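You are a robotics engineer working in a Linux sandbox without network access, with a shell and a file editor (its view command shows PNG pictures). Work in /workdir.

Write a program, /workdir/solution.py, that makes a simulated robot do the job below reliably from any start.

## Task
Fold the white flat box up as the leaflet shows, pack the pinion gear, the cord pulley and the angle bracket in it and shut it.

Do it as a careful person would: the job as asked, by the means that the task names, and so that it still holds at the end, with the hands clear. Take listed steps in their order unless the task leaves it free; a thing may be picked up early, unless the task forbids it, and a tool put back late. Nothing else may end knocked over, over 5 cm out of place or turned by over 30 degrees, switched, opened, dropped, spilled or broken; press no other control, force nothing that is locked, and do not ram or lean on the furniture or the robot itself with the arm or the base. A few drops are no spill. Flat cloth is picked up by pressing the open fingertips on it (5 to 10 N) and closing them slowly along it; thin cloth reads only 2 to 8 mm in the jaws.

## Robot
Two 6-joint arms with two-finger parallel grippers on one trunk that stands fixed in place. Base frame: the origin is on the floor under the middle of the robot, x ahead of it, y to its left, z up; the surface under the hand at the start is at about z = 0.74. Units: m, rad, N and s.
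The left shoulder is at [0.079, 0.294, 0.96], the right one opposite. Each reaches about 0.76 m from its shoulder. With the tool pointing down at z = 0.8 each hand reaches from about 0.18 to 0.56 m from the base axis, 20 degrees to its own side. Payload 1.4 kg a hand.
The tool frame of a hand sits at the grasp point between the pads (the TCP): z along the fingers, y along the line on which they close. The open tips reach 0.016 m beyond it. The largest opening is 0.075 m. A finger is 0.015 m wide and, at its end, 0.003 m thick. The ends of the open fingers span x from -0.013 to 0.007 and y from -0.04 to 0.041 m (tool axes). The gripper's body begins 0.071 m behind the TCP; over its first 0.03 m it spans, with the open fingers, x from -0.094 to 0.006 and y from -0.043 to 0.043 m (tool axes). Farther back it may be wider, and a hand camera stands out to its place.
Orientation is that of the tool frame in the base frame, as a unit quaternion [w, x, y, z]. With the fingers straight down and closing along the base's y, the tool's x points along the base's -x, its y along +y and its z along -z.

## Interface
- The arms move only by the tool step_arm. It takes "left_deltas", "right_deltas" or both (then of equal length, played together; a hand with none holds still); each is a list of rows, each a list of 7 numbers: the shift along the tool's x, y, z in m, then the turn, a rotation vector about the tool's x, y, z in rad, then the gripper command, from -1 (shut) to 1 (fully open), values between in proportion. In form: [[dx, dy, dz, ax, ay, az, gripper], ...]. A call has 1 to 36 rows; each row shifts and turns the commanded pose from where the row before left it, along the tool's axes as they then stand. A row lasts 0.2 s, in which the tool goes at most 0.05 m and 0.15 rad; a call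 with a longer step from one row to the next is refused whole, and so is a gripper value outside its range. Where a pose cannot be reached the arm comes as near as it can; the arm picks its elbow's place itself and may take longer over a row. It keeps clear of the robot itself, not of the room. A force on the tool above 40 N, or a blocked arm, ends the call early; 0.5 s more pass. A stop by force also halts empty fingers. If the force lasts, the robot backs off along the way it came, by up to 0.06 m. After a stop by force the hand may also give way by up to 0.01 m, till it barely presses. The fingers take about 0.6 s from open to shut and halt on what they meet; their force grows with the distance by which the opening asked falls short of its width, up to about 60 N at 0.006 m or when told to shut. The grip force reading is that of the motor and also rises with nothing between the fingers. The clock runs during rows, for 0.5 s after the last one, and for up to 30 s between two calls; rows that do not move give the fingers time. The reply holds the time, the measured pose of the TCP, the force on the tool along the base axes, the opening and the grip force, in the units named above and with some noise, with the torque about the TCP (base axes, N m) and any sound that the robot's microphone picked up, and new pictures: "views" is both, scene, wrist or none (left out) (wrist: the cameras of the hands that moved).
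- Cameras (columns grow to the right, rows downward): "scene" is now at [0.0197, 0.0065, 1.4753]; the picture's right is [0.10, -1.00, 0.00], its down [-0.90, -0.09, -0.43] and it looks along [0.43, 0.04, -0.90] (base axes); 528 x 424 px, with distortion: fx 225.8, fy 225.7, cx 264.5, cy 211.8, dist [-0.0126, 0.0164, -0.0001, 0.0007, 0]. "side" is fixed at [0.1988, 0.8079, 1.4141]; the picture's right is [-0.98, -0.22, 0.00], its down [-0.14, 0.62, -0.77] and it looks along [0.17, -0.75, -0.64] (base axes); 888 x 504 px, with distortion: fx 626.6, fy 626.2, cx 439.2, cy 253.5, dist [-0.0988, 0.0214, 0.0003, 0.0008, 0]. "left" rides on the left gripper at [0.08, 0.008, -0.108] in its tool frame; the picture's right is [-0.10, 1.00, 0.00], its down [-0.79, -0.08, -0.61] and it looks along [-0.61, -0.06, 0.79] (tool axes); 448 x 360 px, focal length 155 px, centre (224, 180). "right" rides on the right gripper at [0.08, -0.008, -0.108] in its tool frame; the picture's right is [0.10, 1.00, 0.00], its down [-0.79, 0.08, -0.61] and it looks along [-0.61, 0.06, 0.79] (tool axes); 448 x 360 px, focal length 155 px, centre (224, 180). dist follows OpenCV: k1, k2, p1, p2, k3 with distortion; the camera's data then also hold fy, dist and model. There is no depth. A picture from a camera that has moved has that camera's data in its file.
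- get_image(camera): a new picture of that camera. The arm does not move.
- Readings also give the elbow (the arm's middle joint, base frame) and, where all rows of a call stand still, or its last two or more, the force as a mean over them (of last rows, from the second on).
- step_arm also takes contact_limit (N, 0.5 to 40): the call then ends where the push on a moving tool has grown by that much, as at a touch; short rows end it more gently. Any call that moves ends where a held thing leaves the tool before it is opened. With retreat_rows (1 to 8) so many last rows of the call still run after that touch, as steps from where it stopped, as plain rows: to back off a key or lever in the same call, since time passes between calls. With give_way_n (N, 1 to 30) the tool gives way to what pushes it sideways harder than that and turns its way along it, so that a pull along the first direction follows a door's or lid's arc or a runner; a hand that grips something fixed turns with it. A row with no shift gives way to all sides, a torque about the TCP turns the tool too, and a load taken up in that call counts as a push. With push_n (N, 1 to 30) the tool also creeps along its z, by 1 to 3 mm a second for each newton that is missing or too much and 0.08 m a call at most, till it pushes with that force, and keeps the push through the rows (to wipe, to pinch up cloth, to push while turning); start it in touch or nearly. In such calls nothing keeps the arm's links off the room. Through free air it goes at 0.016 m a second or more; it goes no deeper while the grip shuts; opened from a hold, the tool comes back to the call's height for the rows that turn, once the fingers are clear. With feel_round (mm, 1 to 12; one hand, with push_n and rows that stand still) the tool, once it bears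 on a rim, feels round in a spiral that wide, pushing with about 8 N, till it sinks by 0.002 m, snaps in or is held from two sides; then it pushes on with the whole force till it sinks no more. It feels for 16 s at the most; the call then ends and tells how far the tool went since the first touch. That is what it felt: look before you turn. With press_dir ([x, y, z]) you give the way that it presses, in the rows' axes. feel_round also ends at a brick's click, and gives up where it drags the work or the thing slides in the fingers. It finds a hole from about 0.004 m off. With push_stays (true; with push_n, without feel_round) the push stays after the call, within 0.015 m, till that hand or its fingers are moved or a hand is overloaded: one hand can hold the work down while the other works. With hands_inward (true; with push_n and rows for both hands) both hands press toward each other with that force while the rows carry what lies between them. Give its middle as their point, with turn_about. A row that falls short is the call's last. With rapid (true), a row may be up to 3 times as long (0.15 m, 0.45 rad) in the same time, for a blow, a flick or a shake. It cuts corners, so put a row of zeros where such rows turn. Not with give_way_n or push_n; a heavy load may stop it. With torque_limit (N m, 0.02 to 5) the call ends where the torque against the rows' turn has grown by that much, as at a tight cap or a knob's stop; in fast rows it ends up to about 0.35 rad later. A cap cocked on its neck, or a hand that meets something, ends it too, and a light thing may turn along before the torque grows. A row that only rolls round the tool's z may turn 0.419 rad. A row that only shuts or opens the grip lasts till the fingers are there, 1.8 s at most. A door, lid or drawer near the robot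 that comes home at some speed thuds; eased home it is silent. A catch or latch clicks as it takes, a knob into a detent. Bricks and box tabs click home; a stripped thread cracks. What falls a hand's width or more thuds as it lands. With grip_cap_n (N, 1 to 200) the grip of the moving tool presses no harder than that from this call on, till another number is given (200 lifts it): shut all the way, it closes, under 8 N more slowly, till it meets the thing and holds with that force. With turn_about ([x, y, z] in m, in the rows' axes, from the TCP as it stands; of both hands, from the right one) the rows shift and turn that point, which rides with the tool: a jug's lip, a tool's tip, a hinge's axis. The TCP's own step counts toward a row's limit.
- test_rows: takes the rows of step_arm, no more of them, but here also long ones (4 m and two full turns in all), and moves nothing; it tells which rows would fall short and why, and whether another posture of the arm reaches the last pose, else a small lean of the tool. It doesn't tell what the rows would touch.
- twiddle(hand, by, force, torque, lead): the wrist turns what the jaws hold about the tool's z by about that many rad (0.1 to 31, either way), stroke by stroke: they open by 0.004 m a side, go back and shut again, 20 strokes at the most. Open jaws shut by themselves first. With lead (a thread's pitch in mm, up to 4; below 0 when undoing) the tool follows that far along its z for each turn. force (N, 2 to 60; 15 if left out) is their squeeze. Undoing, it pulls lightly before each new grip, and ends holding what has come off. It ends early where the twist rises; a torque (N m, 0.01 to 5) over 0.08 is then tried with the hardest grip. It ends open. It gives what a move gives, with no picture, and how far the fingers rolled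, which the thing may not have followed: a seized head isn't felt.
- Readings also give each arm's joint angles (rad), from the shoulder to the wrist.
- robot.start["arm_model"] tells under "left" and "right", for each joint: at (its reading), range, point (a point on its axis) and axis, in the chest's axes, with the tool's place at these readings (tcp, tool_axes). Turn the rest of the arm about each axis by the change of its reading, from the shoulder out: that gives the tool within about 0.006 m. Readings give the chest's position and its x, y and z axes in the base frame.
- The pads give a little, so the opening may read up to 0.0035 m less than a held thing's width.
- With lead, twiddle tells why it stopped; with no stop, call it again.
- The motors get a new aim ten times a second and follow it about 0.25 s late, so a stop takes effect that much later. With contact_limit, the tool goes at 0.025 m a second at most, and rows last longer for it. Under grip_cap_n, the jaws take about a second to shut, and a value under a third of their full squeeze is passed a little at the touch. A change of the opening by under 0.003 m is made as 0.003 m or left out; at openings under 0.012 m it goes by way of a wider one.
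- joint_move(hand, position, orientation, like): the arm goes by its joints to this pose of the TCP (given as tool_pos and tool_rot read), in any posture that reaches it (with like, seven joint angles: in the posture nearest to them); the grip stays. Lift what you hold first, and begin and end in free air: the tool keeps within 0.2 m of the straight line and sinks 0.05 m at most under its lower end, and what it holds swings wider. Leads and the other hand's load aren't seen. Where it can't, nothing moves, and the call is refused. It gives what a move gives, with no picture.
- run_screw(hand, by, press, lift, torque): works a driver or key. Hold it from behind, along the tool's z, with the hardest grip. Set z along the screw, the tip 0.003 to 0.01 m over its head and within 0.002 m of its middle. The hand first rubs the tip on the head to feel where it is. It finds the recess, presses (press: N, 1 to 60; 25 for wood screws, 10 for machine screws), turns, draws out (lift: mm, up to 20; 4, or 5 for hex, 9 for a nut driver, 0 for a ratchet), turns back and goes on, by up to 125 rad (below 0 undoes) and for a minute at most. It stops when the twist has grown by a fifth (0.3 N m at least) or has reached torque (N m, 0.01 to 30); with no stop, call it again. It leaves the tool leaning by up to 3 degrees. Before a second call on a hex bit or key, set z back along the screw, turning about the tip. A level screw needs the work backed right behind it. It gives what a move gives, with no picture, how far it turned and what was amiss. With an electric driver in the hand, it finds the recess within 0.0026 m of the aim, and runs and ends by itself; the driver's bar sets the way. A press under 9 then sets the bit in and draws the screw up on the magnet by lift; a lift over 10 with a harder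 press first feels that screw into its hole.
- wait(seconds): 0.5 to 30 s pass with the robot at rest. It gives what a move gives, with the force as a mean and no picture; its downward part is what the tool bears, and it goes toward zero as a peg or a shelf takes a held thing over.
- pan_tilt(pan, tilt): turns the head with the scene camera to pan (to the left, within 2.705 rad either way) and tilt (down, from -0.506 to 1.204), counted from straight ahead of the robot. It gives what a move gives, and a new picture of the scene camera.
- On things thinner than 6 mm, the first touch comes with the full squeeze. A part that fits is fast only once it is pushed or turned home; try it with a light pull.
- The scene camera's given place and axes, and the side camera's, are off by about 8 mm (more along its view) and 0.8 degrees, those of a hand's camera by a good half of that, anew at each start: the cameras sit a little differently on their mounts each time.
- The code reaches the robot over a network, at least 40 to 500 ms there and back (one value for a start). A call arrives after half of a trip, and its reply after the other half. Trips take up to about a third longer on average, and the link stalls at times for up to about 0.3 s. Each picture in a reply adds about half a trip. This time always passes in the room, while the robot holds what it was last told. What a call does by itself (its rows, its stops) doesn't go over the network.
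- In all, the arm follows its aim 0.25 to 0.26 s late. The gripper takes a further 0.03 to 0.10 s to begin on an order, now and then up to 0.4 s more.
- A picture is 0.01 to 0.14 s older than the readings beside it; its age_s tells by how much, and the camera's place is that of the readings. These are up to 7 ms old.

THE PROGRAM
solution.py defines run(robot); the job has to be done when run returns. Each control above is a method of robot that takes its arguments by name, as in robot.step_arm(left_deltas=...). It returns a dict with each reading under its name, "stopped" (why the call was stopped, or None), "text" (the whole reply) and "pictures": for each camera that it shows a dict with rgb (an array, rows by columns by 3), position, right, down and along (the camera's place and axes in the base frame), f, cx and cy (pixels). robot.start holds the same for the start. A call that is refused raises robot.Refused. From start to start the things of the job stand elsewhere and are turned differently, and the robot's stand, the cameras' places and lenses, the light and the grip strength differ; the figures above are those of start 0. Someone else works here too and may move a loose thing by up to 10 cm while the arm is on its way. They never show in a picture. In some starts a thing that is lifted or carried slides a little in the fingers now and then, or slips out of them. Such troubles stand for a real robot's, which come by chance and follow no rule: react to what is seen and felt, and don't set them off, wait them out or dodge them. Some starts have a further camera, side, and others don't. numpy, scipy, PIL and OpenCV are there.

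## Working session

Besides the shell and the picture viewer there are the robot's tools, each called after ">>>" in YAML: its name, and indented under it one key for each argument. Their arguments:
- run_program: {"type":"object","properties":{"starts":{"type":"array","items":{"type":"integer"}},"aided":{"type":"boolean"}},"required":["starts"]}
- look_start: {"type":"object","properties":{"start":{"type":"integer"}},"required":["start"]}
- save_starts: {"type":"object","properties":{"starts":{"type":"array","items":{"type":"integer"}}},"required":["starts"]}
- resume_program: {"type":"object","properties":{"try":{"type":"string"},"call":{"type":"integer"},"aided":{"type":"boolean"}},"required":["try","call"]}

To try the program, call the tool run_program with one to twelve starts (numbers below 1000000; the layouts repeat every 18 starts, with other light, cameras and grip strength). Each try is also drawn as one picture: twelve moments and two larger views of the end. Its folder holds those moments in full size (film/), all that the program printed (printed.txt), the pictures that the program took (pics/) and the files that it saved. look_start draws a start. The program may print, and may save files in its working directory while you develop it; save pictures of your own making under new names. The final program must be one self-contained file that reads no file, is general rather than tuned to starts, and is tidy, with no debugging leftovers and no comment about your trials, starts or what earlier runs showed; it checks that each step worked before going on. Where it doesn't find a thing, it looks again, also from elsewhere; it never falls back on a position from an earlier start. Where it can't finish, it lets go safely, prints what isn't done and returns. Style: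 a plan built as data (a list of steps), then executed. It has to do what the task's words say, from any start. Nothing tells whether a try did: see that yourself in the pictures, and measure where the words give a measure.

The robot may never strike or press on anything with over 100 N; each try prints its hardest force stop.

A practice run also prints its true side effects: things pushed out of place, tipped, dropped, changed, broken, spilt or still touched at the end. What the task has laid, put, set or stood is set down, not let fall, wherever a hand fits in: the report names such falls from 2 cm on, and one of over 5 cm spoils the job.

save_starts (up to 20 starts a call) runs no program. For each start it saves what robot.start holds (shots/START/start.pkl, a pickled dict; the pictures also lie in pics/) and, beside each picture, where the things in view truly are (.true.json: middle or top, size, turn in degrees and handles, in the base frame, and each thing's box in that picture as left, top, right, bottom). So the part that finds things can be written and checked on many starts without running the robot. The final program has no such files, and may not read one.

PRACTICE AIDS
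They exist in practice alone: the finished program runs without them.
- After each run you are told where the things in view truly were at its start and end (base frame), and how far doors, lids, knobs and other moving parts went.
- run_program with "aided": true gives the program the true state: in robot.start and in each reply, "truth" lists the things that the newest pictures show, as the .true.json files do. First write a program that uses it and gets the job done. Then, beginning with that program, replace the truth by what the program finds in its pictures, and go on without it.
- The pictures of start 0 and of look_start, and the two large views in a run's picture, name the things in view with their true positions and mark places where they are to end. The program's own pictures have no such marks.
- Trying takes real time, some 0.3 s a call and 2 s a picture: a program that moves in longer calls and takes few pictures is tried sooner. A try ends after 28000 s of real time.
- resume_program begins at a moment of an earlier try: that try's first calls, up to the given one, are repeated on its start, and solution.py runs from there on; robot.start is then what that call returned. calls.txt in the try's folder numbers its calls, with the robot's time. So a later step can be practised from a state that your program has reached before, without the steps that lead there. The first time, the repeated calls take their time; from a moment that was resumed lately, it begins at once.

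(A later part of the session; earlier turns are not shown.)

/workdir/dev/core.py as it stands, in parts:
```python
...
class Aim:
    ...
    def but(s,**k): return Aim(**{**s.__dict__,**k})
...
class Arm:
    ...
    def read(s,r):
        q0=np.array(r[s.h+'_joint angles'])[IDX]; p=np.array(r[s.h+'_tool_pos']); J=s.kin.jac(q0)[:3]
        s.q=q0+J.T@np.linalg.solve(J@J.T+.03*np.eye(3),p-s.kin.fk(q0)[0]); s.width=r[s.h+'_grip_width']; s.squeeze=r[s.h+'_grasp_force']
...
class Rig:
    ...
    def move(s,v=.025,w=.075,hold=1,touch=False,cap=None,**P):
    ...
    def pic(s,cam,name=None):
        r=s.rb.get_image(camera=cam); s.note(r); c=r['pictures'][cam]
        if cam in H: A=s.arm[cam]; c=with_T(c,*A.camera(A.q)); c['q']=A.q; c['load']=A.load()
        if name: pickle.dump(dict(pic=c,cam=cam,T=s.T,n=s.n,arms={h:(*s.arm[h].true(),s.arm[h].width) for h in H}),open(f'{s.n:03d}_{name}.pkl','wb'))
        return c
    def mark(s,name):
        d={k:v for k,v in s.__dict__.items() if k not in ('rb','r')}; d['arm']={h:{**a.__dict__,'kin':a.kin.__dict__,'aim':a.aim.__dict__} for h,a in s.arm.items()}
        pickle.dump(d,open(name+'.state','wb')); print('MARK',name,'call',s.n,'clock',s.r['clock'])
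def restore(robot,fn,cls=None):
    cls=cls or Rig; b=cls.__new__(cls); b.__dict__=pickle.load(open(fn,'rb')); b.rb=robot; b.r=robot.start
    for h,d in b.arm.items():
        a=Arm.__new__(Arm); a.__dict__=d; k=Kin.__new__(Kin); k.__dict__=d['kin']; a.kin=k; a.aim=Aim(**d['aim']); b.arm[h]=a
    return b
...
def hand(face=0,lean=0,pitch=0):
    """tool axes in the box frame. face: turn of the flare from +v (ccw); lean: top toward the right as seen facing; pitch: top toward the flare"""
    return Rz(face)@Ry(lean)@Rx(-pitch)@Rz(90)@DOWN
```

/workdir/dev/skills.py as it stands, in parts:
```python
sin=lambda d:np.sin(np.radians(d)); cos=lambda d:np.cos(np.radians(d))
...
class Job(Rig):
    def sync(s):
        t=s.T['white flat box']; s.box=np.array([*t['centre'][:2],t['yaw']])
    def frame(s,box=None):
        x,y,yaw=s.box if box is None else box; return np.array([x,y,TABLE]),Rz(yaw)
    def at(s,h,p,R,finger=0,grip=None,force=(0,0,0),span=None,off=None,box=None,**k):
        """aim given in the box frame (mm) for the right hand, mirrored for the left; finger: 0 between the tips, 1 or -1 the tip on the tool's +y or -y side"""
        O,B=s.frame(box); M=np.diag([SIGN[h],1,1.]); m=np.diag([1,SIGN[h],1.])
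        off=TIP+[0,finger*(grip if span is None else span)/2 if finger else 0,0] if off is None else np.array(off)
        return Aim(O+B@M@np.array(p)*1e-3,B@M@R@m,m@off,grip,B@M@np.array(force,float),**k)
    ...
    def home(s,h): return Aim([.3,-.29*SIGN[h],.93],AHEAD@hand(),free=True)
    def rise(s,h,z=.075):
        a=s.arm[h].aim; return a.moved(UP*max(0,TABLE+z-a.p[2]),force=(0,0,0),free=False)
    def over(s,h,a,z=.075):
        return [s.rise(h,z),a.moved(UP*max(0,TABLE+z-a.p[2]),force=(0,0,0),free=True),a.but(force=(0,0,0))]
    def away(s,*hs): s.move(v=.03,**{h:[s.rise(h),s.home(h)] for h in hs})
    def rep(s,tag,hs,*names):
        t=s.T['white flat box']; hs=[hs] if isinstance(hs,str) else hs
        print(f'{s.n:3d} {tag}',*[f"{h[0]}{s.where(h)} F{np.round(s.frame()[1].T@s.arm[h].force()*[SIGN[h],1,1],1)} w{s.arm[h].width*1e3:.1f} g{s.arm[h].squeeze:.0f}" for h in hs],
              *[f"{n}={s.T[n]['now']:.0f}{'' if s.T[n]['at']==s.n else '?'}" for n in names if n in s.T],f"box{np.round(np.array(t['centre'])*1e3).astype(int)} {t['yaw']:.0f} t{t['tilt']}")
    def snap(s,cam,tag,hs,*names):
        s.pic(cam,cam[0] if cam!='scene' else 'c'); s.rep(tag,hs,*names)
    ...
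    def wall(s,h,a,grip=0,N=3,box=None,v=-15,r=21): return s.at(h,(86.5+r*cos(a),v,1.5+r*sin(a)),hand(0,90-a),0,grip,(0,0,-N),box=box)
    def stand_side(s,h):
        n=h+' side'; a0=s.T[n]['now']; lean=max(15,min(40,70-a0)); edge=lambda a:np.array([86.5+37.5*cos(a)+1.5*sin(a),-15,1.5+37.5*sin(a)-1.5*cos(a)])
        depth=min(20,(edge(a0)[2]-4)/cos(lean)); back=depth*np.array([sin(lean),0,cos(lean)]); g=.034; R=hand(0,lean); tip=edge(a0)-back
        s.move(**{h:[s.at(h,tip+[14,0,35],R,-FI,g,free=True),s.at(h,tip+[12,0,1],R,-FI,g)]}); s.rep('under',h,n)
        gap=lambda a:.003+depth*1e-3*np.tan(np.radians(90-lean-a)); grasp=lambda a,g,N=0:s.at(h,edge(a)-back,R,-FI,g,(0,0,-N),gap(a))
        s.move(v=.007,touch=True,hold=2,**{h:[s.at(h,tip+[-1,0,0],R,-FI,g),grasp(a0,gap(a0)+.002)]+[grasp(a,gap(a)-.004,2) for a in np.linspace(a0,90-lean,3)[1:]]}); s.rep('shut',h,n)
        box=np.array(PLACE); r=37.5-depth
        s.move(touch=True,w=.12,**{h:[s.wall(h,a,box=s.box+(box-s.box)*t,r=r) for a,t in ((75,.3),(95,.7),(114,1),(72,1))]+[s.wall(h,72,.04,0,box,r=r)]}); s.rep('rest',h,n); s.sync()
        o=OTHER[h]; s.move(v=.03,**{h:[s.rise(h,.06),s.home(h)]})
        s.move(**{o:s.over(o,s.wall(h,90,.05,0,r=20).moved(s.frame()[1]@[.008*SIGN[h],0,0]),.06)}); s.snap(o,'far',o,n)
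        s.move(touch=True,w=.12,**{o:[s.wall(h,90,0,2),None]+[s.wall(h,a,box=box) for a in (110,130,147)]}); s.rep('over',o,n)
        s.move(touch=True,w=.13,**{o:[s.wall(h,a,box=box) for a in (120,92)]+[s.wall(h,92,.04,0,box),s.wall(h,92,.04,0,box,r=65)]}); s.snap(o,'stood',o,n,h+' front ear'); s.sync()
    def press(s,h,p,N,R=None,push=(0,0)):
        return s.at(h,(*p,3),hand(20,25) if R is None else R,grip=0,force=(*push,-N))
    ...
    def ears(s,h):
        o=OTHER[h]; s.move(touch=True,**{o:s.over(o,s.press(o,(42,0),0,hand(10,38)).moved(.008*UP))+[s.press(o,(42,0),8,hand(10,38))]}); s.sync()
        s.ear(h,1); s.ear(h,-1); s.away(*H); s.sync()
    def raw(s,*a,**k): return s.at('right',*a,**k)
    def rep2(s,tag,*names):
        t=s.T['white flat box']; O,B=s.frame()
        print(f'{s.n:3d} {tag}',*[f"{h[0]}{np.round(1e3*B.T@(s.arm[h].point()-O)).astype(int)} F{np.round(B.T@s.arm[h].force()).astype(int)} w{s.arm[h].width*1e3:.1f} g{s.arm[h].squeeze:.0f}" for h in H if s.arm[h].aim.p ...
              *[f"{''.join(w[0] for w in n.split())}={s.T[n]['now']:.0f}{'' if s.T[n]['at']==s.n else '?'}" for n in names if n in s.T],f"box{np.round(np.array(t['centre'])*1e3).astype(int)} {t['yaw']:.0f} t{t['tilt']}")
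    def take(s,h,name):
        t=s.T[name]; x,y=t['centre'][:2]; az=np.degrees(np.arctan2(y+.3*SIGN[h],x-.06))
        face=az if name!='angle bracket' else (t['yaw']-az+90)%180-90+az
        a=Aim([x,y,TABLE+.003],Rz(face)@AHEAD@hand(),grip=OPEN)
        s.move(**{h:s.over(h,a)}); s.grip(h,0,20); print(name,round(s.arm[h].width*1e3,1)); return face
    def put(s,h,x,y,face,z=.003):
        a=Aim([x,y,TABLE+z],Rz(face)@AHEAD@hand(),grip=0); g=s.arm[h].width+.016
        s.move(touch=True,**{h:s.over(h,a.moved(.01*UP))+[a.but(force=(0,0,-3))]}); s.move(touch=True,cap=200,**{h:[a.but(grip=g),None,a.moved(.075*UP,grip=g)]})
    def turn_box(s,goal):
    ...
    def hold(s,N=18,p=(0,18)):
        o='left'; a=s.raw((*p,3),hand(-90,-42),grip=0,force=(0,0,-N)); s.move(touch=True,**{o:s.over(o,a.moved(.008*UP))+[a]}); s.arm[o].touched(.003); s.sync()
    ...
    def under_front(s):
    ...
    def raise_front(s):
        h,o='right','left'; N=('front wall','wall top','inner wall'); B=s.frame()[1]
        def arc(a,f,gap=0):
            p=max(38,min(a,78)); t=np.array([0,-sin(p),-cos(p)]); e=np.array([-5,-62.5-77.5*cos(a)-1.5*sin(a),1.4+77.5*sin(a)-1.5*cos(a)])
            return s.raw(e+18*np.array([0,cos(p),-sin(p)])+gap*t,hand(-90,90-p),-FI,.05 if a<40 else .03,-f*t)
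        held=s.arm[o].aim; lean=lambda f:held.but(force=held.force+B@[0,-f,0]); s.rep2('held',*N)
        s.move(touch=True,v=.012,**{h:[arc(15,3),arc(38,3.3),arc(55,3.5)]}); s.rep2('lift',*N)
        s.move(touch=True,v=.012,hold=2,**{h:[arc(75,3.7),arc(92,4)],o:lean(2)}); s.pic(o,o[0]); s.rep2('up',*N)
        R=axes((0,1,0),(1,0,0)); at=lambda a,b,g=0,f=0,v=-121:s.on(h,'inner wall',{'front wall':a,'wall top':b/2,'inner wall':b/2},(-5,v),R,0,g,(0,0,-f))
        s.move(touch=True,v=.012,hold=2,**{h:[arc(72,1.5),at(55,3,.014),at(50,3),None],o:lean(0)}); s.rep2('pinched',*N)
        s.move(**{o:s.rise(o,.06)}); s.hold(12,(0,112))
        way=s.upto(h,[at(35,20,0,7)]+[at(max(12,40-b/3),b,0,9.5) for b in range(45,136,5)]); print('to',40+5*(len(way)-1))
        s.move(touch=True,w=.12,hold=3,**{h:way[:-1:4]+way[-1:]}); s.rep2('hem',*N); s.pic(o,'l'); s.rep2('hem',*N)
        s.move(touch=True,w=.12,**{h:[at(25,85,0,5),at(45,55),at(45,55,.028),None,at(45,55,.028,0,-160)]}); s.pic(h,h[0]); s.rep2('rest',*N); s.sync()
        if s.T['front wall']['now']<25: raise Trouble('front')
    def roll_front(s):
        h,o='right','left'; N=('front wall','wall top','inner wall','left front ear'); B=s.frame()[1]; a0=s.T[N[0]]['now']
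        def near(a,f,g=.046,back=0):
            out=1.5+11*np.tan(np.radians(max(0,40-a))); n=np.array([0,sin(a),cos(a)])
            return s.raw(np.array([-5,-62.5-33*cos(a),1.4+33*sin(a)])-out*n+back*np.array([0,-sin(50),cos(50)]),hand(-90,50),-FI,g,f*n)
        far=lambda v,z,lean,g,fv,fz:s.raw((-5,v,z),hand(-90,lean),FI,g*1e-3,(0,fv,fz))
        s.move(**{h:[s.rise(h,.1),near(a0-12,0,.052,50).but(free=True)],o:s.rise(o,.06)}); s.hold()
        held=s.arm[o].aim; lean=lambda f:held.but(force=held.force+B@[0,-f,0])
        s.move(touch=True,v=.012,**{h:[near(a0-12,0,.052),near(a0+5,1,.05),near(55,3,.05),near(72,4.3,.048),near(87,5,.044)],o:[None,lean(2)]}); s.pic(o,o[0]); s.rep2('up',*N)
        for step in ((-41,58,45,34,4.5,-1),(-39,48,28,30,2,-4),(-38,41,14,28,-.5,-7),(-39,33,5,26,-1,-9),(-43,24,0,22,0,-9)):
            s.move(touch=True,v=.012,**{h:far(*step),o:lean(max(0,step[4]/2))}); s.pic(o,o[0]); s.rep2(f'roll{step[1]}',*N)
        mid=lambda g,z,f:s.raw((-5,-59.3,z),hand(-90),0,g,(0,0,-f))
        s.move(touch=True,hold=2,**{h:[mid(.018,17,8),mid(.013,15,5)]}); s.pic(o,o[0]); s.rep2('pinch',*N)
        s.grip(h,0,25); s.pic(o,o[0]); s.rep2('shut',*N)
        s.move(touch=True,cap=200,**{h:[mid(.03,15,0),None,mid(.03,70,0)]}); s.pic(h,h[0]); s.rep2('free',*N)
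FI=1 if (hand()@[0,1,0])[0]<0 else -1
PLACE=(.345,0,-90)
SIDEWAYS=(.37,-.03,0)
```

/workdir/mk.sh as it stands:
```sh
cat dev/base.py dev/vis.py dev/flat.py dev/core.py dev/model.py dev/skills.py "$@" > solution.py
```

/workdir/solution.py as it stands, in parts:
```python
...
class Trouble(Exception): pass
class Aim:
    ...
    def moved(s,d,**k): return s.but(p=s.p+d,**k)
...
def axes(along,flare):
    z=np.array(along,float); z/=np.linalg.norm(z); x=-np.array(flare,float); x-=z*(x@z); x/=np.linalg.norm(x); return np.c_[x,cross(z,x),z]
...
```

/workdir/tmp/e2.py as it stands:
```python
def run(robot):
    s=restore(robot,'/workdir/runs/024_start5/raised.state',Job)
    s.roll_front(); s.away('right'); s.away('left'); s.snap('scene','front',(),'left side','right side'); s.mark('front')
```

View /workdir/runs/025_start5/film.png

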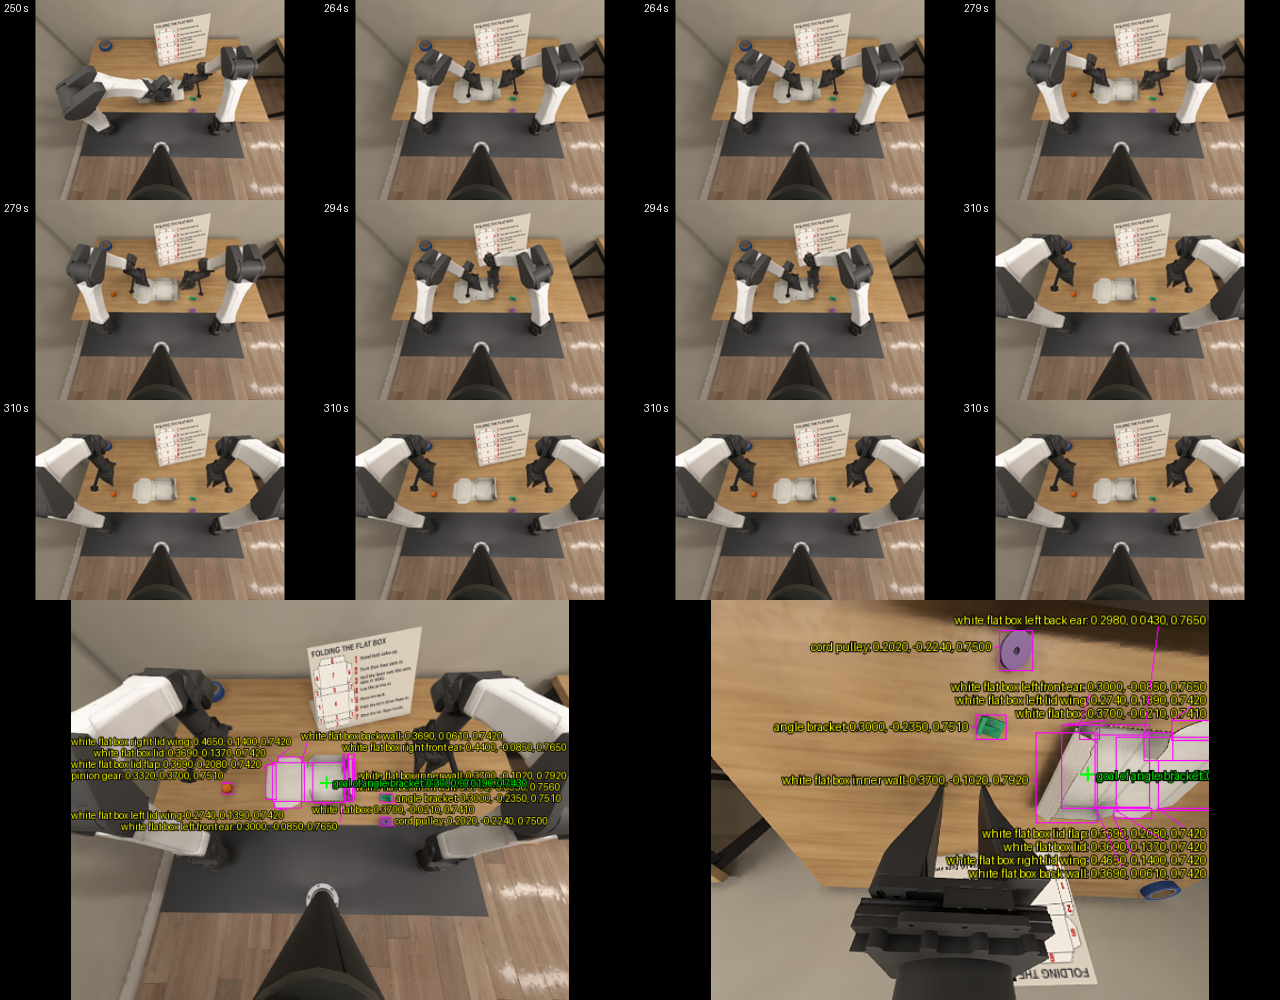

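View /workdir/tmp/a.png

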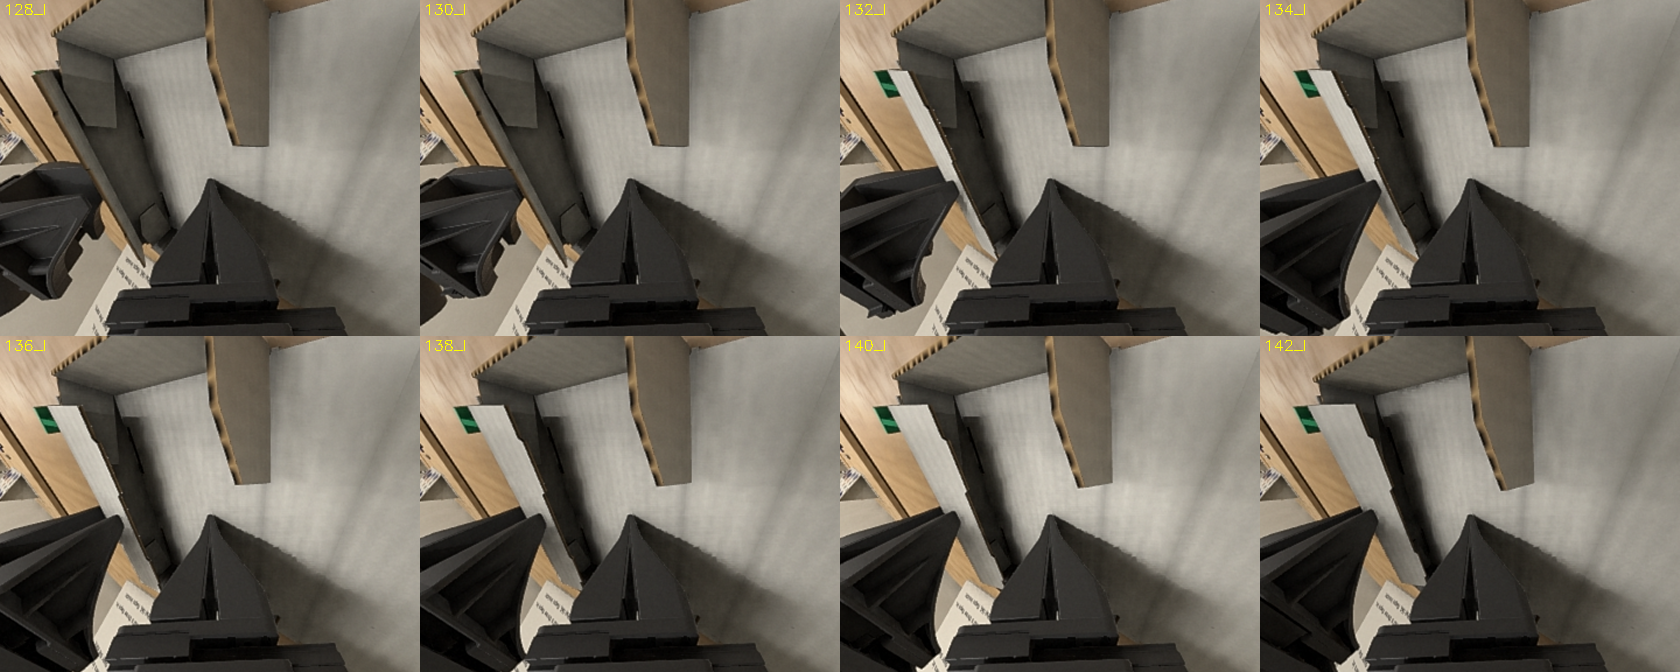

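```bash
cd /workdir && python3 - <<'E'
import re
s=open('dev/skills.py').read()
a=s.index("        for step in ((-41,58,45,34"); b=s.index("FI=1 if")
s=s[:a]+'''        for step in ((-39,58,45,36,4,-1),(-37,48,28,35,2,-5),(-36,40,10,37,1,-8.5),(-38,33,0,35,.5,-10),(-42,27,0,29,0,-11.5)):
            s.move(touch=True,v=.012,**{h:far(*step),o:lean(max(0,step[4]/2))}); s.rep2(f'roll{step[1]}',*N)
            if step[1]<45: s.pic(o,o[0]); s.rep2(f'roll{step[1]}',*N)
        mid=lambda g,z,f:s.raw((-5,-64+max(g,.009)*500,z),hand(-90),0,g,(0,0,-f))
        s.move(touch=True,hold=2,**{h:[mid(.02,22,11),mid(.014,19,9)]}); s.pic(o,o[0]); s.rep2('pinch',*N)
        s.move(touch=True,hold=3,**{h:[mid(.009,15,9)]}); s.pic(o,o[0]); s.rep2('pinch',*N)
        s.move(touch=True,hold=3,**{h:[mid(0,13,14)]}); s.pic(o,o[0]); s.rep2('shut',*N)
        s.move(touch=True,cap=200,**{h:[mid(.009,15,0),mid(.009,15,0).but(grip=.025),None,mid(.009,70,0).but(grip=.025)]}); s.pic(h,h[0]); s.rep2('free',*N)
'''+s[b:]
s=s.replace("N=('front wall','wall top','inner wall','left front ear'); B","N=('front wall','wall top','inner wall','left front ear','left side'); B")
open('dev/skills.py','w').write(s)
E
sh mk.sh tmp/e2.py && python3 tmp/fake.py 5 | tail -20
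```

```text
fake ok 31 s
```

>>> resume_program:
  try: "024_start5"
  call: 124
  aided: true

```text
start 5: the program ran to its end; ended at 308 s after 23 calls; force stops 0; side effects: none; picture: runs/026_start5/film.png
truly, at the start (base frame, m): white flat box middle [0.326, -0.022, 0.741], turned -68.0 degrees; pinion gear middle [0.318, 0.199, 0.751], turned 121.0 degrees; white flat box inside top [0.327, -0.022, 0.743], turned -68.0 degrees; cord pulley middle [0.202, -0.224, 0.75], turned 76.0 degrees; angle bracket middle [0.3, -0.235, 0.751], turned 76.0 degrees; white flat box left side middle [0.286, 0.075, 0.741], turned to 0.0 degrees (shut 90.0, open 0.0); white flat box left back ear middle [0.361, 0.105, 0.741], turned to 0.0 degrees (shut 90.0, open 0.0); white flat box right front ear middle [0.289, -0.15, 0.741], turned to 0.0 degrees (shut 90.0, open 0.0); white flat box back wall middle [0.401, 0.008, 0.741], turned to -0.0 degrees (shut 90.0, open 0.0); white flat box left front ear middle [0.21, 0.044, 0.741], turned to 0.0 degrees (shut 90.0, open 0.0); white flat box left lid wing middle [0.438, 0.126, 0.741], turned to 0.0 degrees (shut 90.0, open 0.0); white flat box right side middle [0.365, -0.12, 0.741], turned to 0.0 degrees (shut 90.0, open 0.0); white flat box lid middle [0.472, 0.037, 0.741], turned to -0.0 degrees (shut 90.0, open 0.0); white flat box front wall middle [0.25, -0.053, 0.741], turned to -0.0 degrees (shut 90.0, open 0.0); white flat box wall top middle [0.23, -0.061, 0.741], turned to -0.0 degrees (shut 90.0, open 0.0); white flat box right back ear middle [0.44, -0.089, 0.741], turned to 0.0 degrees (shut 90.0, open 0.0)
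truly, at the end (base frame, m): white flat box middle [0.37, -0.021, 0.741], turned 0.0 degrees; pinion gear middle [0.332, 0.37, 0.751], turned 121.0 degrees; white flat box inside top [0.37, -0.019, 0.743], turned 0.0 degrees; cord pulley middle [0.202, -0.224, 0.75], turned 76.0 degrees; angle bracket middle [0.3, -0.235, 0.751], turned 76.0 degrees; white flat box lid flap middle [0.368, 0.208, 0.742], turned to 0.2 degrees (shut 90.0, open 0.0); white flat box inner wall middle [0.37, -0.103, 0.792], turned to 65.2 degrees (shut 90.0, open 0.0); white flat box left lid wing middle [0.273, 0.138, 0.742], turned to 0.1 degrees (shut 90.0, open 0.0); white flat box lid middle [0.368, 0.136, 0.742], turned to -0.0 degrees (shut 90.0, open 0.0); white flat box left front ear middle [0.3, -0.086, 0.765], turned to 77.1 degrees (shut 90.0, open 0.0); white flat box front wall middle [0.37, -0.095, 0.756], turned to 50.9 degrees (shut 90.0, open 0.0); white flat box right front ear middle [0.441, -0.084, 0.765], turned to 77.2 degrees (shut 90.0, open 0.0); white flat box right lid wing middle [0.464, 0.14, 0.742], turned to 0.2 degrees (shut 90.0, open 0.0); white flat box left back ear middle [0.297, 0.043, 0.765], turned to 75.9 degrees (shut 90.0, open 0.0); white flat box back wall middle [0.369, 0.06, 0.742], turned to 0.0 degrees (shut 90.0, open 0.0); white flat box left side middle [0.278, -0.022, 0.759], turned to 73.5 degrees (shut 90.0, open 0.0)
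truly, parts that move: white flat box left side turns from 90 (shut) to 0 (open) degrees: 0 at the start, 0 to 77.1 on the way, 73.5 at the end; white flat box left back ear turns from 90 (shut) to 0 (open) degrees: 0 at the start, 0 to 75.9 on the way, 75.9 at the end; white flat box right front ear turns from 90 (shut) to 0 (open) degrees: 0 at the start, 0 to 106.3 on the way, 77.2 at the end; white flat box back wall turns from 90 (shut) to 0 (open) degrees: -0 at the start, -0.1 to 0.1 on the way, 0 at the end; white flat box left front ear turns from 90 (shut) to 0 (open) degrees: 0 at the start, 0 to 97.6 on the way, 77.1 at the end; white flat box left lid wing turns from 90 (shut) to 0 (open) degrees: 0 at the start, 0 to 0.1 on the way, 0.1 at the end; white flat box right side turns from 90 (shut) to 0 (open) degrees: 0 at the start, 0 to 80.6 on the way, 80.5 at the end; white flat box lid turns from 90 (shut) to 0 (open) degrees: -0 at the start, -0 to 0.1 on the way, -0 at the end
   dz -2.4
128 up l[-9 22  3] F[  1  -2 -16] w0.0 g41 r[ -4 -64  36] F[ 0  5 -1] w44.6 g2 fw=87 wt=1 iw=65 lfe=88 ls=70 box[372 -26 741] 1 t0
129 roll58 l[-9 22  3] F[  1  -2 -16] w0.0 g41 r[ -7 -38  60] F[ 0  4 -2] w36.4 g1 fw=90 wt=1 iw=65 lfe=89 ls=70 box[372 -26 741] 1 t0
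130 roll48 l[-8 22  3] F[  1  -1 -17] w0.0 g41 r[ -7 -36  47] F[ 0  3 -7] w36.0 g0 fw=87 wt=4 iw=88 lfe=88 ls=70 box[372 -26 741] 1 t0
131 roll40 l[-8 23  3] F[  0  -1 -17] w0.0 g41 r[ -7 -32  45] F[  0   1 -12] w36.4 g1 fw=90 wt=4 iw=88 lfe=94 ls=70 box[372 -26 741] 1 t0
132 roll40 l[-8 23  3] F[  0  -1 -17] w0.0 g41 r[ -7 -32  45] F[  0   1 -12] w36.4 g1 fw=90 wt=4 iw=88 lfe=94 ls=70 box[372 -26 741] 1 t0
133 roll33 l[-8 22  3] F[  0  -1 -17] w0.0 g41 r[ -8 -30  43] F[  0   0 -16] w36.0 g0 fw=93 wt=5 iw=90 lfe=98 ls=72 box[372 -26 741] 0 t0
134 roll33 l[-8 22  3] F[  0  -1 -17] w0.0 g41 r[ -8 -30  43] F[  0   0 -16] w36.0 g0 fw=93 wt=5 iw=90 lfe=98 ls=72 box[372 -26 741] 0 t0
135 roll27 l[-7 23  3] F[  0  -1 -18] w0.0 g41 r[ -7 -32  41] F[  1   0 -21] w29.9 g4 fw=92 wt=5 iw=94 lfe=96 ls=73 box[372 -26 741] 0 t0
136 roll27 l[-7 23  3] F[  0  -1 -18] w0.0 g41 r[ -7 -32  41] F[  1   0 -21] w29.9 g4 fw=92 wt=5 iw=94 lfe=96 ls=73 box[372 -26 741] 0 t0
138 pinch l[-7 23  3] F[  0  -1 -18] w0.0 g41 r[ -7 -53  41] F[  1   1 -22] w16.6 g13 fw=91 wt=2 iw=104 lfe=92 ls=75 box[372 -26 741] 0 t0
140 pinch l[-7 23  3] F[  0  -1 -18] w0.0 g41 r[ -7 -54  41] F[  1   1 -24] w13.3 g25 fw=91 wt=3 iw=109 lfe=90 ls=76 box[372 -26 741] 0 t0
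142 shut l[-7 23  3] F[  0  -1 -18] w0.0 g41 r[ -9 -56  40] F[  1   1 -29] w11.2 g54 fw=91 wt=3 iw=113 lfe=90 ls=77 box[372 -26 741] 0 t0
144 free l[-7 23  3] F[  0  -1 -18] w0.0 g41 r[ -7 -61  70] F[0 0 2] w25.2 g0 fw=51 wt=1 iw=65 lfe=77 ls=74 box[372 -26 741] 0 t0
147 front left side=74 right side=80? box[370 -21 741] 0 t0
MARK front call 147 clock 307.4
```

```bash
cd /workdir && python3 - <<'E'
s=open('dev/skills.py').read()
a=s.index("        o=OTHER[h]; s.move(v=.03,**{h:[s.rise(h,.06),s.home(h)]})"); b=s.index("    def press(s")
s=s[:a]+'''        s.move(v=.03,**{h:[s.rise(h,.06),s.home(h)]}); s.crease_side(h)
    def crease_side(s,h):
        o=OTHER[h]; n=h+' side'; N=(n,h+' front ear',h+' back ear'); box=np.array(PLACE); r=23; a0=s.T[n]['now']
        tip=lambda a,lean,g,fu,fz:s.at(h,(86.5+r*cos(a)+1.5*sin(a),-15,1.4+r*sin(a)-1.5*cos(a)),hand(0,lean),-FI,g*1e-3,(fu,0,fz),box=box)
        s.move(**{o:s.over(o,s.wall(h,90,.05,0,r=r-1).moved(s.frame()[1]@[.018*cos(a0)*SIGN[h],0,0]),.06)}); s.snap(o,'far',o,n)
        s.move(touch=True,w=.12,**{o:[s.wall(h,90,0,2,r=r),None]+[s.wall(h,a,box=box,r=r) for a in (110,130,146)]}); s.rep('over',o,*N)
        s.move(touch=True,w=.12,**{o:[tip(144,-50,10,-2,-7.5),tip(148,-35,14,-2,-8.5),tip(155,-20,19,-1,-10)]}); s.snap(o,'tip',o,*N)
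        s.move(touch=True,w=.12,hold=4,**{o:[tip(168,-8,24,0,-14)]}); s.snap(o,'flat',o,*N)
        s.move(touch=True,w=.13,**{o:[tip(145,-10,24,-1,-4),tip(120,-10,26,-1,-1),tip(95,-5,28,0,0),tip(65,0,40,0,0),tip(65,0,40,0,0).moved(.045*UP)]}); s.snap(o,'stood',o,*N); s.sync()
'''+s[b:]
a=s.index("        R=axes((0,1,0),(1,0,0)); at=lambda a,b,g=0"); b=s.index("FI=1 if")
s=s[:a]+'''        s.move(touch=True,v=.02,**{h:[arc(72,1.5),arc(50,0),arc(38,0,8),arc(38,0,8).moved(B@[0,-.03,.025])],o:lean(0)}); s.pic(h,h[0]); s.rep2('rest',*N); s.sync()
        if s.T['front wall']['now']<30: raise Trouble('front')
    def roll_front(s):
        h,o='right','left'; N=('front wall','wall top','inner wall','left front ear','left side'); B=s.frame()[1]; a0=s.T[N[0]]['now']
        d=lambda a:np.array([0,-cos(a),sin(a)]); n=lambda a:np.array([0,sin(a),cos(a)])
        def push(a,top,inner,lean,g,f,turn=0):
            p=np.array([-5,-62.5,1.4])+37.5*d(a)+6.5*d(a+top)+25*d(a+top+inner)-1.5*n(a+top+inner)
            return s.raw(p,hand(-90,lean),FI,g*1e-3,f*n(a+top+inner+turn),(g+5)*1e-3)
        held=s.arm[o].aim; lean=lambda f:held.but(force=held.force+B@[0,-f,0])
        s.move(**{h:[push(a0-12,0,0,55,4,0).moved(B@[0,-.03,.01]),push(a0-12,0,0,55,4,0)]})
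        s.move(touch=True,v=.012,**{h:[push(a0+5,0,0,55,4,.5),push(70,0,0,45,4,1.8),push(90,0,0,30,4,3.6)],o:lean(1.5)}); s.pic(o,o[0]); s.rep2('up',*N)
        for step in ((90,10,0,28,8,6.3),(90,35,0,20,20,7,10),(90,65,0,10,34,7.3,5),(90,92,0,0,40,8),(90,92,22,0,38,10,-18),(90,92,45,0,30,11.5,-33)):
            a=push(*step); s.move(touch=True,v=.012,**{h:a,o:lean(max(0,(B.T@a.force)[1]/2.3))}); s.pic(o,o[0]); s.rep2(f'roll{step[1]+step[2]}',*N)
        mid=lambda g,z,f:s.raw((-5,-64+max(g,.009)*500,z),hand(-90),0,g,(0,0,-f))
        s.move(touch=True,hold=2,**{h:[mid(.02,17,8),mid(.014,15,6)]}); s.pic(o,o[0]); s.rep2('pinch',*N)
        s.move(touch=True,hold=3,**{h:[mid(.008,14,6)]}); s.pic(o,o[0]); s.rep2('pinch',*N)
        s.move(touch=True,hold=3,**{h:[mid(0,12,14)]}); s.pic(o,o[0]); s.rep2('shut',*N)
        s.move(touch=True,cap=200,**{h:[mid(.009,15,0),mid(.009,15,0).but(grip=.025),None,mid(.009,70,0).but(grip=.025)]}); s.pic(h,h[0]); s.rep2('free',*N)
'''+s[b:]
open('dev/skills.py','w').write(s)
E
ls runs/020_start5/*.state runs/020_start9/*.state; cat runs/021_start5/solution.py | tail -5; cat runs/022_start5/solution.py | tail -6; cat runs/023_start5/solution.py | tail -4; tail -5 runs/020_start5/printed.txt; cat tmp/e1.py; cat tmp/fake.py
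```

```text
runs/020_start5/cal.state
runs/020_start5/ears.state
runs/020_start5/left.state
runs/020_start5/placed.state
runs/020_start5/right.state
runs/020_start5/sides.state
runs/020_start9/cal.state
runs/020_start9/ears.state
runs/020_start9/left.state
runs/020_start9/placed.state
runs/020_start9/right.state
runs/020_start9/sides.state
    s=restore(robot,'/workdir/runs/020_start5/sides.state',Job)
    for h in ('right','left'): s.ears(h)
    s.snap('scene','ears',(),'left side','right side'); s.mark('ears'); s.sync()
    s.hold('left'); s.raise_front(); s.mark('raised')
    s.roll_front(); s.away('right'); s.away('left'); s.snap('scene','front',(),'left side','right side'); s.mark('front')
    s=restore(robot,'/workdir/runs/021_start5/ears.state',Job); s.sync()
    for h,n,x,y in (('left','pinion gear',.33,.37),('right','angle bracket',.33,-.38)):
        f=s.take(h,n); s.put(h,x,y,f); s.away(h)
    s.turn_box(SIDEWAYS); s.away('right'); s.mark('side')
    s.hold(); s.raise_front(); s.mark('raised')
    s.roll_front(); s.away('right'); s.away('left'); s.snap('scene','front',(),'left side','right side'); s.mark('front')
def run(robot):
    s=restore(robot,'/workdir/runs/022_start5/side.state',Job); s.sync()
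    s.under_front(); s.hold(); s.mark('under'); s.raise_front(); s.mark('raised')
    s.roll_front(); s.away('right'); s.away('left'); s.snap('scene','front',(),'left side','right side'); s.mark('front')
 82 ear l[72.6 52.  26.8] F[ 0.  -2.3 -2.6] w0.0 g41 left back ear=92 left side=92 box[339   0 741] -89 t0
      lag [ 8.1 -8.9 -6.8]
 84 ear l[61.5 74.2 59.2] F[ 0.5 -0.5  3.6] w0.0 g42 left back ear=45 left side=73 box[339   0 741] -89 t0
 86 ears left side=73 right side=74 box[339   0 742] -89 t0
MARK ears call 86 clock 177.7
def run(robot):
    s=Job(robot); s.note(robot.start); s.n=0; s.sync(); s.calib_all(); s.mark('cal')
    s.drag(PLACE); s.snap('scene','dragged',()); s.sync(); s.mark('placed')
    for h in ('right','left'):
        s.lift_side(h)
        if s.T[h+' side']['now']<20: return
        s.stand_side(h); s.mark(h)
    s.away('right'); s.snap('scene','sides',(),'left side','right side'); s.mark('sides')
    for h in ('right','left'): s.ears(h)
    s.snap('scene','ears',(),'left side','right side'); s.mark('ears')
# kinematic stand-in for the robot: checks reach and catches typos before a real try
import sys; sys.path.insert(0,'/workdir/tmp'); import geo
import sys,json,glob,pickle,numpy as np,os
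src=open('/workdir/solution.py').read(); G={'__name__':'sol'}; exec(src,G)
s=int(sys.argv[1]) if len(sys.argv)>1 else 7
class Fake:
    class Refused(Exception): pass
    def __init__(f):
        f.start=pickle.load(open(f'/workdir/shots/{s}/start.pkl','rb')); f.start['truth']=[t for p in glob.glob(f'/workdir/shots/{s}/pics/*.true.json') for t in json.load(open(p))['things']]
        f.kin={h:G['Kin'](f.start['arm_model'][h]) for h in G['H']}; f.q={h:f.kin[h].at for h in f.kin}; f.c={h:f.kin[h].fk(f.q[h]) for h in f.kin}; f.t=0
    def step_arm(f,**k):
        r=dict(f.start,text='',stopped=None,truth=None); f.t+=.7+.2*max(len(k.get(h+'_deltas',[])) for h in f.kin)
        for h in f.kin:
            for row in k.get(h+'_deltas',[]):
                assert np.linalg.norm(row[:3])<=.05 and np.linalg.norm(row[3:6])<=.15,row
                p,R=f.c[h]; f.c[h]=(p+R@row[:3],R@G['rv'](row[3:6])); f.q[h]=f.kin[h].ik(*f.c[h],f.q[h],lim=False)[0]
            r[h+'_joint angles']=np.insert(f.q[h],2,0); r[h+'_tool_pos']=f.kin[h].fk(f.q[h])[0]
        return r
    def wait(f,seconds): return f.step_arm(left_deltas=[])
    def get_image(f,camera): return dict(f.start,truth=None,pictures={camera:f.start['pictures']['scene']})
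os.makedirs('/workdir/tmp/fk',exist_ok=True); os.chdir('/workdir/tmp/fk')
G['fit_cam']=lambda *a:dict(n=99); G['calibrate']=lambda *a:0; G['Arm'].learn=G['Arm'].touched=lambda *a:None; G['Rig'].settle=lambda *a,**k:None; G['print']=lambda *a,**k:print(*a) if a[0]=='to' else None
J=G['Job']; d0=J.drag
def drag(j,goal): d0(j,goal); j.T['white flat box'].update(centre=[*goal[:2],.741],yaw=goal[2])
J.drag=drag; l0=J.lift_side
def lift(j,h): l0(j,h); j.T.setdefault(h+' side',dict(at=0))['now']=30
J.lift_side=lift; rf=J.raise_front
def raisef(j,*a): j.T['front wall']['now']=27; rf(j,*a)
J.raise_front=raisef; tb=J.turn_box
def turn(j,goal): tb(j,goal); j.T['white flat box'].update(centre=[*goal[:2],.741],yaw=goal[2]); j.sync()
J.turn_box=turn
Rig=G['Rig']; pl=Rig.plan
def plan(j,P,v,w):
    out=pl(j,P,v,w); m=[9,9,9]
    for i in range(len(next(iter(out.values())))):
        W=[]
        for h in G['H']:
            A=j.arm[h]; q,a=out[h][i] if h in out else (A.qd,A.aim); W.append(geo.world(*A.pose(q),a.grip))
        m=np.minimum(m,[geo.gap(*W),min(map(geo.plat,W)),min(w[60:,2].min() for w in W)-.74])
    if m[0]<.05 or m[1]<.035 or m[2]<.012: print('tight at call',j.n+1,'hands/platform/table',np.round(m*1e3),sys._getframe(2).f_code.co_name,sys._getframe(2).f_lineno)
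    return out
Rig.plan=plan
fk=Fake(); r0=G["restore"]
def rs(rb,*a):
    b=r0(rb,*a)
    for h in G["H"]: fk.q[h]=b.arm[h].qc; fk.c[h]=b.arm[h].cmd
    return b
G["restore"]=rs
G["run"](fk); print('fake ok',round(fk.t),'s')
```

```bash
cd /workdir && cat > tmp/e2.py <<'E'
def run(robot):
    s=restore(robot,'/workdir/runs/020_start5/sides.state',Job); s.sync()
    for h,n,x,y in (('left','pinion gear',.33,.37),):
        f=s.take(h,n); s.put(h,x,y,f); s.away(h)
    for h in ('right','left'): s.crease_side(h); s.away(OTHER[h])
    s.mark('sides')
    if min(s.T[h+' side']['now'] for h in H)<LEAST: return
    for h in ('right','left'): s.ears(h)
    s.snap('scene','ears',(),'left side','right side'); s.mark('ears'); s.sync()
    s.turn_box(SIDEWAYS); s.away('right'); s.mark('side')
    s.under_front(); s.hold(); s.mark('under'); s.raise_front(); s.mark('raised')
    s.roll_front(); s.away('right'); s.away('left'); s.snap('scene','front',(),'left side','right side'); s.mark('front')
LEAST=79
E
sed -i "s/def raisef(j,\*a): j.T\['front wall'\]\['now'\]=27/def raisef(j,*a): j.T['front wall']['now']=48/; s/^G\[\"run\"\](fk)/G['LEAST']=0; G[\"run\"](fk)/" tmp/fake.py
sh mk.sh tmp/e2.py && python3 tmp/fake.py 5 | tail -20
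```

```text
to -0.9
to 144
tight at call 94 hands/platform/table [ 48. 105.  22.] ear 396
tight at call 95 hands/platform/table [ 48. 105.  22.] ear 397
to 31.1
tight at call 97 hands/platform/table [106.  19.  22.] ear 393
tight at call 98 hands/platform/table [141.  19.  22.] ear 394
to 150
tight at call 99 hands/platform/table [70. 24. 22.] ear 396
to -0.9
to 146
tight at call 106 hands/platform/table [ 48. 105.  22.] ear 396
tight at call 107 hands/platform/table [ 48. 105.  22.] ear 397
to 31.1
tight at call 109 hands/platform/table [105.  19.  22.] ear 393
tight at call 110 hands/platform/table [140.  19.  22.] ear 394
to 150
tight at call 111 hands/platform/table [70. 24. 22.] ear 396
fake ok 184 s
```

>>> resume_program:
  try: "020_start5"
  call: 65
  aided: true

```text
start 5: the program ran to its end; ended at 174 s after 25 calls; force stops 0; side effects: none; picture: runs/027_start5/film.png
truly, at the start (base frame, m): white flat box middle [0.326, -0.022, 0.741], turned -68.0 degrees; pinion gear middle [0.318, 0.199, 0.751], turned 121.0 degrees; white flat box inside top [0.327, -0.022, 0.743], turned -68.0 degrees; cord pulley middle [0.202, -0.224, 0.75], turned 76.0 degrees; angle bracket middle [0.3, -0.235, 0.751], turned 76.0 degrees; white flat box left side middle [0.286, 0.075, 0.741], turned to 0.0 degrees (shut 90.0, open 0.0); white flat box left back ear middle [0.361, 0.105, 0.741], turned to 0.0 degrees (shut 90.0, open 0.0); white flat box right front ear middle [0.289, -0.15, 0.741], turned to 0.0 degrees (shut 90.0, open 0.0); white flat box back wall middle [0.401, 0.008, 0.741], turned to -0.0 degrees (shut 90.0, open 0.0); white flat box left front ear middle [0.21, 0.044, 0.741], turned to 0.0 degrees (shut 90.0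, open 0.0); white flat box left lid wing middle [0.438, 0.126, 0.741], turned to 0.0 degrees (shut 90.0, open 0.0); white flat box right side middle [0.365, -0.12, 0.741], turned to 0.0 degrees (shut 90.0, open 0.0); white flat box lid middle [0.472, 0.037, 0.741], turned to -0.0 degrees (shut 90.0, open 0.0); white flat box front wall middle [0.25, -0.053, 0.741], turned to -0.0 degrees (shut 90.0, open 0.0); white flat box wall top middle [0.23, -0.061, 0.741], turned to -0.0 degrees (shut 90.0, open 0.0); white flat box right back ear middle [0.44, -0.089, 0.741], turned to 0.0 degrees (shut 90.0, open 0.0)
truly, at the end (base frame, m): white flat box middle [0.347, -0.034, 0.742], turned -89.0 degrees; pinion gear middle [0.332, 0.369, 0.751], turned 120.0 degrees; white flat box inside top [0.349, -0.033, 0.743], turned -89.0 degrees; cord pulley middle [0.202, -0.224, 0.75], turned 76.0 degrees; angle bracket middle [0.3, -0.235, 0.751], turned 76.0 degrees; white flat box right front ear middle [0.267, -0.126, 0.759], turned to -1.0 degrees (shut 90.0, open 0.0); white flat box right side middle [0.349, -0.124, 0.76], turned to 76.9 degrees (shut 90.0, open 0.0); white flat box right back ear middle [0.429, -0.123, 0.759], turned to -1.0 degrees (shut 90.0, open 0.0); white flat box left side middle [0.346, 0.058, 0.76], turned to 75.5 degrees (shut 90.0, open 0.0); white flat box left front ear middle [0.264, 0.057, 0.759], turned to -1.0 degrees (shut 90.0, open 0.0); white flat box left back ear middle [0.427, 0.059, 0.759], turned to -0.9 degrees (shut 90.0, open 0.0); white flat box front wall middle [0.266, -0.035, 0.742], turned to 0.0 degrees (shut 90.0, open 0.0); white flat box wall top middle [0.244, -0.035, 0.742], turned to 0.0 degrees (shut 90.0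, open 0.0); white flat box right lid wing middle [0.508, -0.127, 0.742], turned to 0.3 degrees (shut 90.0, open 0.0); white flat box inner wall middle [0.223, -0.035, 0.742], turned to -0.0 degrees (shut 90.0, open 0.0); white flat box back wall middle [0.429, -0.032, 0.742], turned to -0.0 degrees (shut 90.0, open 0.0)
truly, parts that move: white flat box left side turns from 90 (shut) to 0 (open) degrees: 0 at the start, 0 to 141.6 on the way, 75.5 at the end; white flat box left back ear turns from 90 (shut) to 0 (open) degrees: 0 at the start, -7.4 to 0 on the way, -0.9 at the end; white flat box right front ear turns from 90 (shut) to 0 (open) degrees: 0 at the start, -8.3 to 0 on the way, -1 at the end; white flat box back wall turns from 90 (shut) to 0 (open) degrees: -0 at the start, -0 to -0 on the way, -0 at the end; white flat box left front ear turns from 90 (shut) to 0 (open) degrees: 0 at the start, -7.4 to 0 on the way, -1 at the end; white flat box left lid wing turns from 90 (shut) to 0 (open) degrees: 0 at the start, 0 to 0.1 on the way, 0.1 at the end; white flat box right side turns from 90 (shut) to 0 (open) degrees: 0 at the start, 0 to 142.1 on the way, 76.9 at the end; white flat box lid turns from 90 (shut) to 0 (open) degrees: -0 at the start, -0 to -0 on the way, 0 at the end
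pinion gear 40.0
 72 far l[-95.8 -18.5  23.2] F[ 0.  -0.1 -1.5] w49.7 g0 right side=73 box[352   1 742] -90 t0
 73 over l[-69.1 -20.6  14.5] F[1.2 0.7 0.1] w2.5 g54 right side=142 right front ear=-8 right back ear=-8 box[351   3 742] -90 t0
 75 tip l[-74.7 -20.3  11.6] F[ 3.  -0.2 -8.7] w17.6 g2 right side=122 right front ear=-1 right back ear=-1 box[352   7 741] -90 t0
 77 flat l[-80.8 -19.3   9.3] F[  2.    0.2 -13.5] w23.8 g0 right side=96 right front ear=-1 right back ear=-1 box[352   8 741] -90 t0
 79 stood l[-94.4 -23.8  56.9] F[0.7 0.6 6.1] w40.0 g0 right side=77 right front ear=-1 right back ear=-1 box[349  28 742] -92 t0
 82 far r[-88.5 -17.6  17.1] F[-0.1 -0.  -0.7] w49.0 g0 left side=73 box[349  28 742] -92 t0
 83 over r[-36.1 -18.6   7.5] F[1.1 0.2 1.2] w2.5 g54 left side=142 left front ear=-7 left back ear=-7 box[347 -16 742] -91 t0
 85 tip r[-42.  -19.5  12.4] F[  1.2  -0.  -11.5] w19.4 g0 left side=94 left front ear=-1 left back ear=-1 box[349 -26 741] -90 t0
 87 flat r[-47.5 -19.6  10.2] F[  1.    0.2 -15.8] w24.8 g0 left side=76 left front ear=-1 left back ear=-1 box[349 -27 741] -90 t0
 89 stood r[-69.5 -18.6  66.5] F[ 0.2 -0.5  0. ] w40.3 g0 left side=76 left front ear=-1 left back ear=-1 box[347 -34 742] -89 t0
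MARK sides call 90 clock 174.4
```

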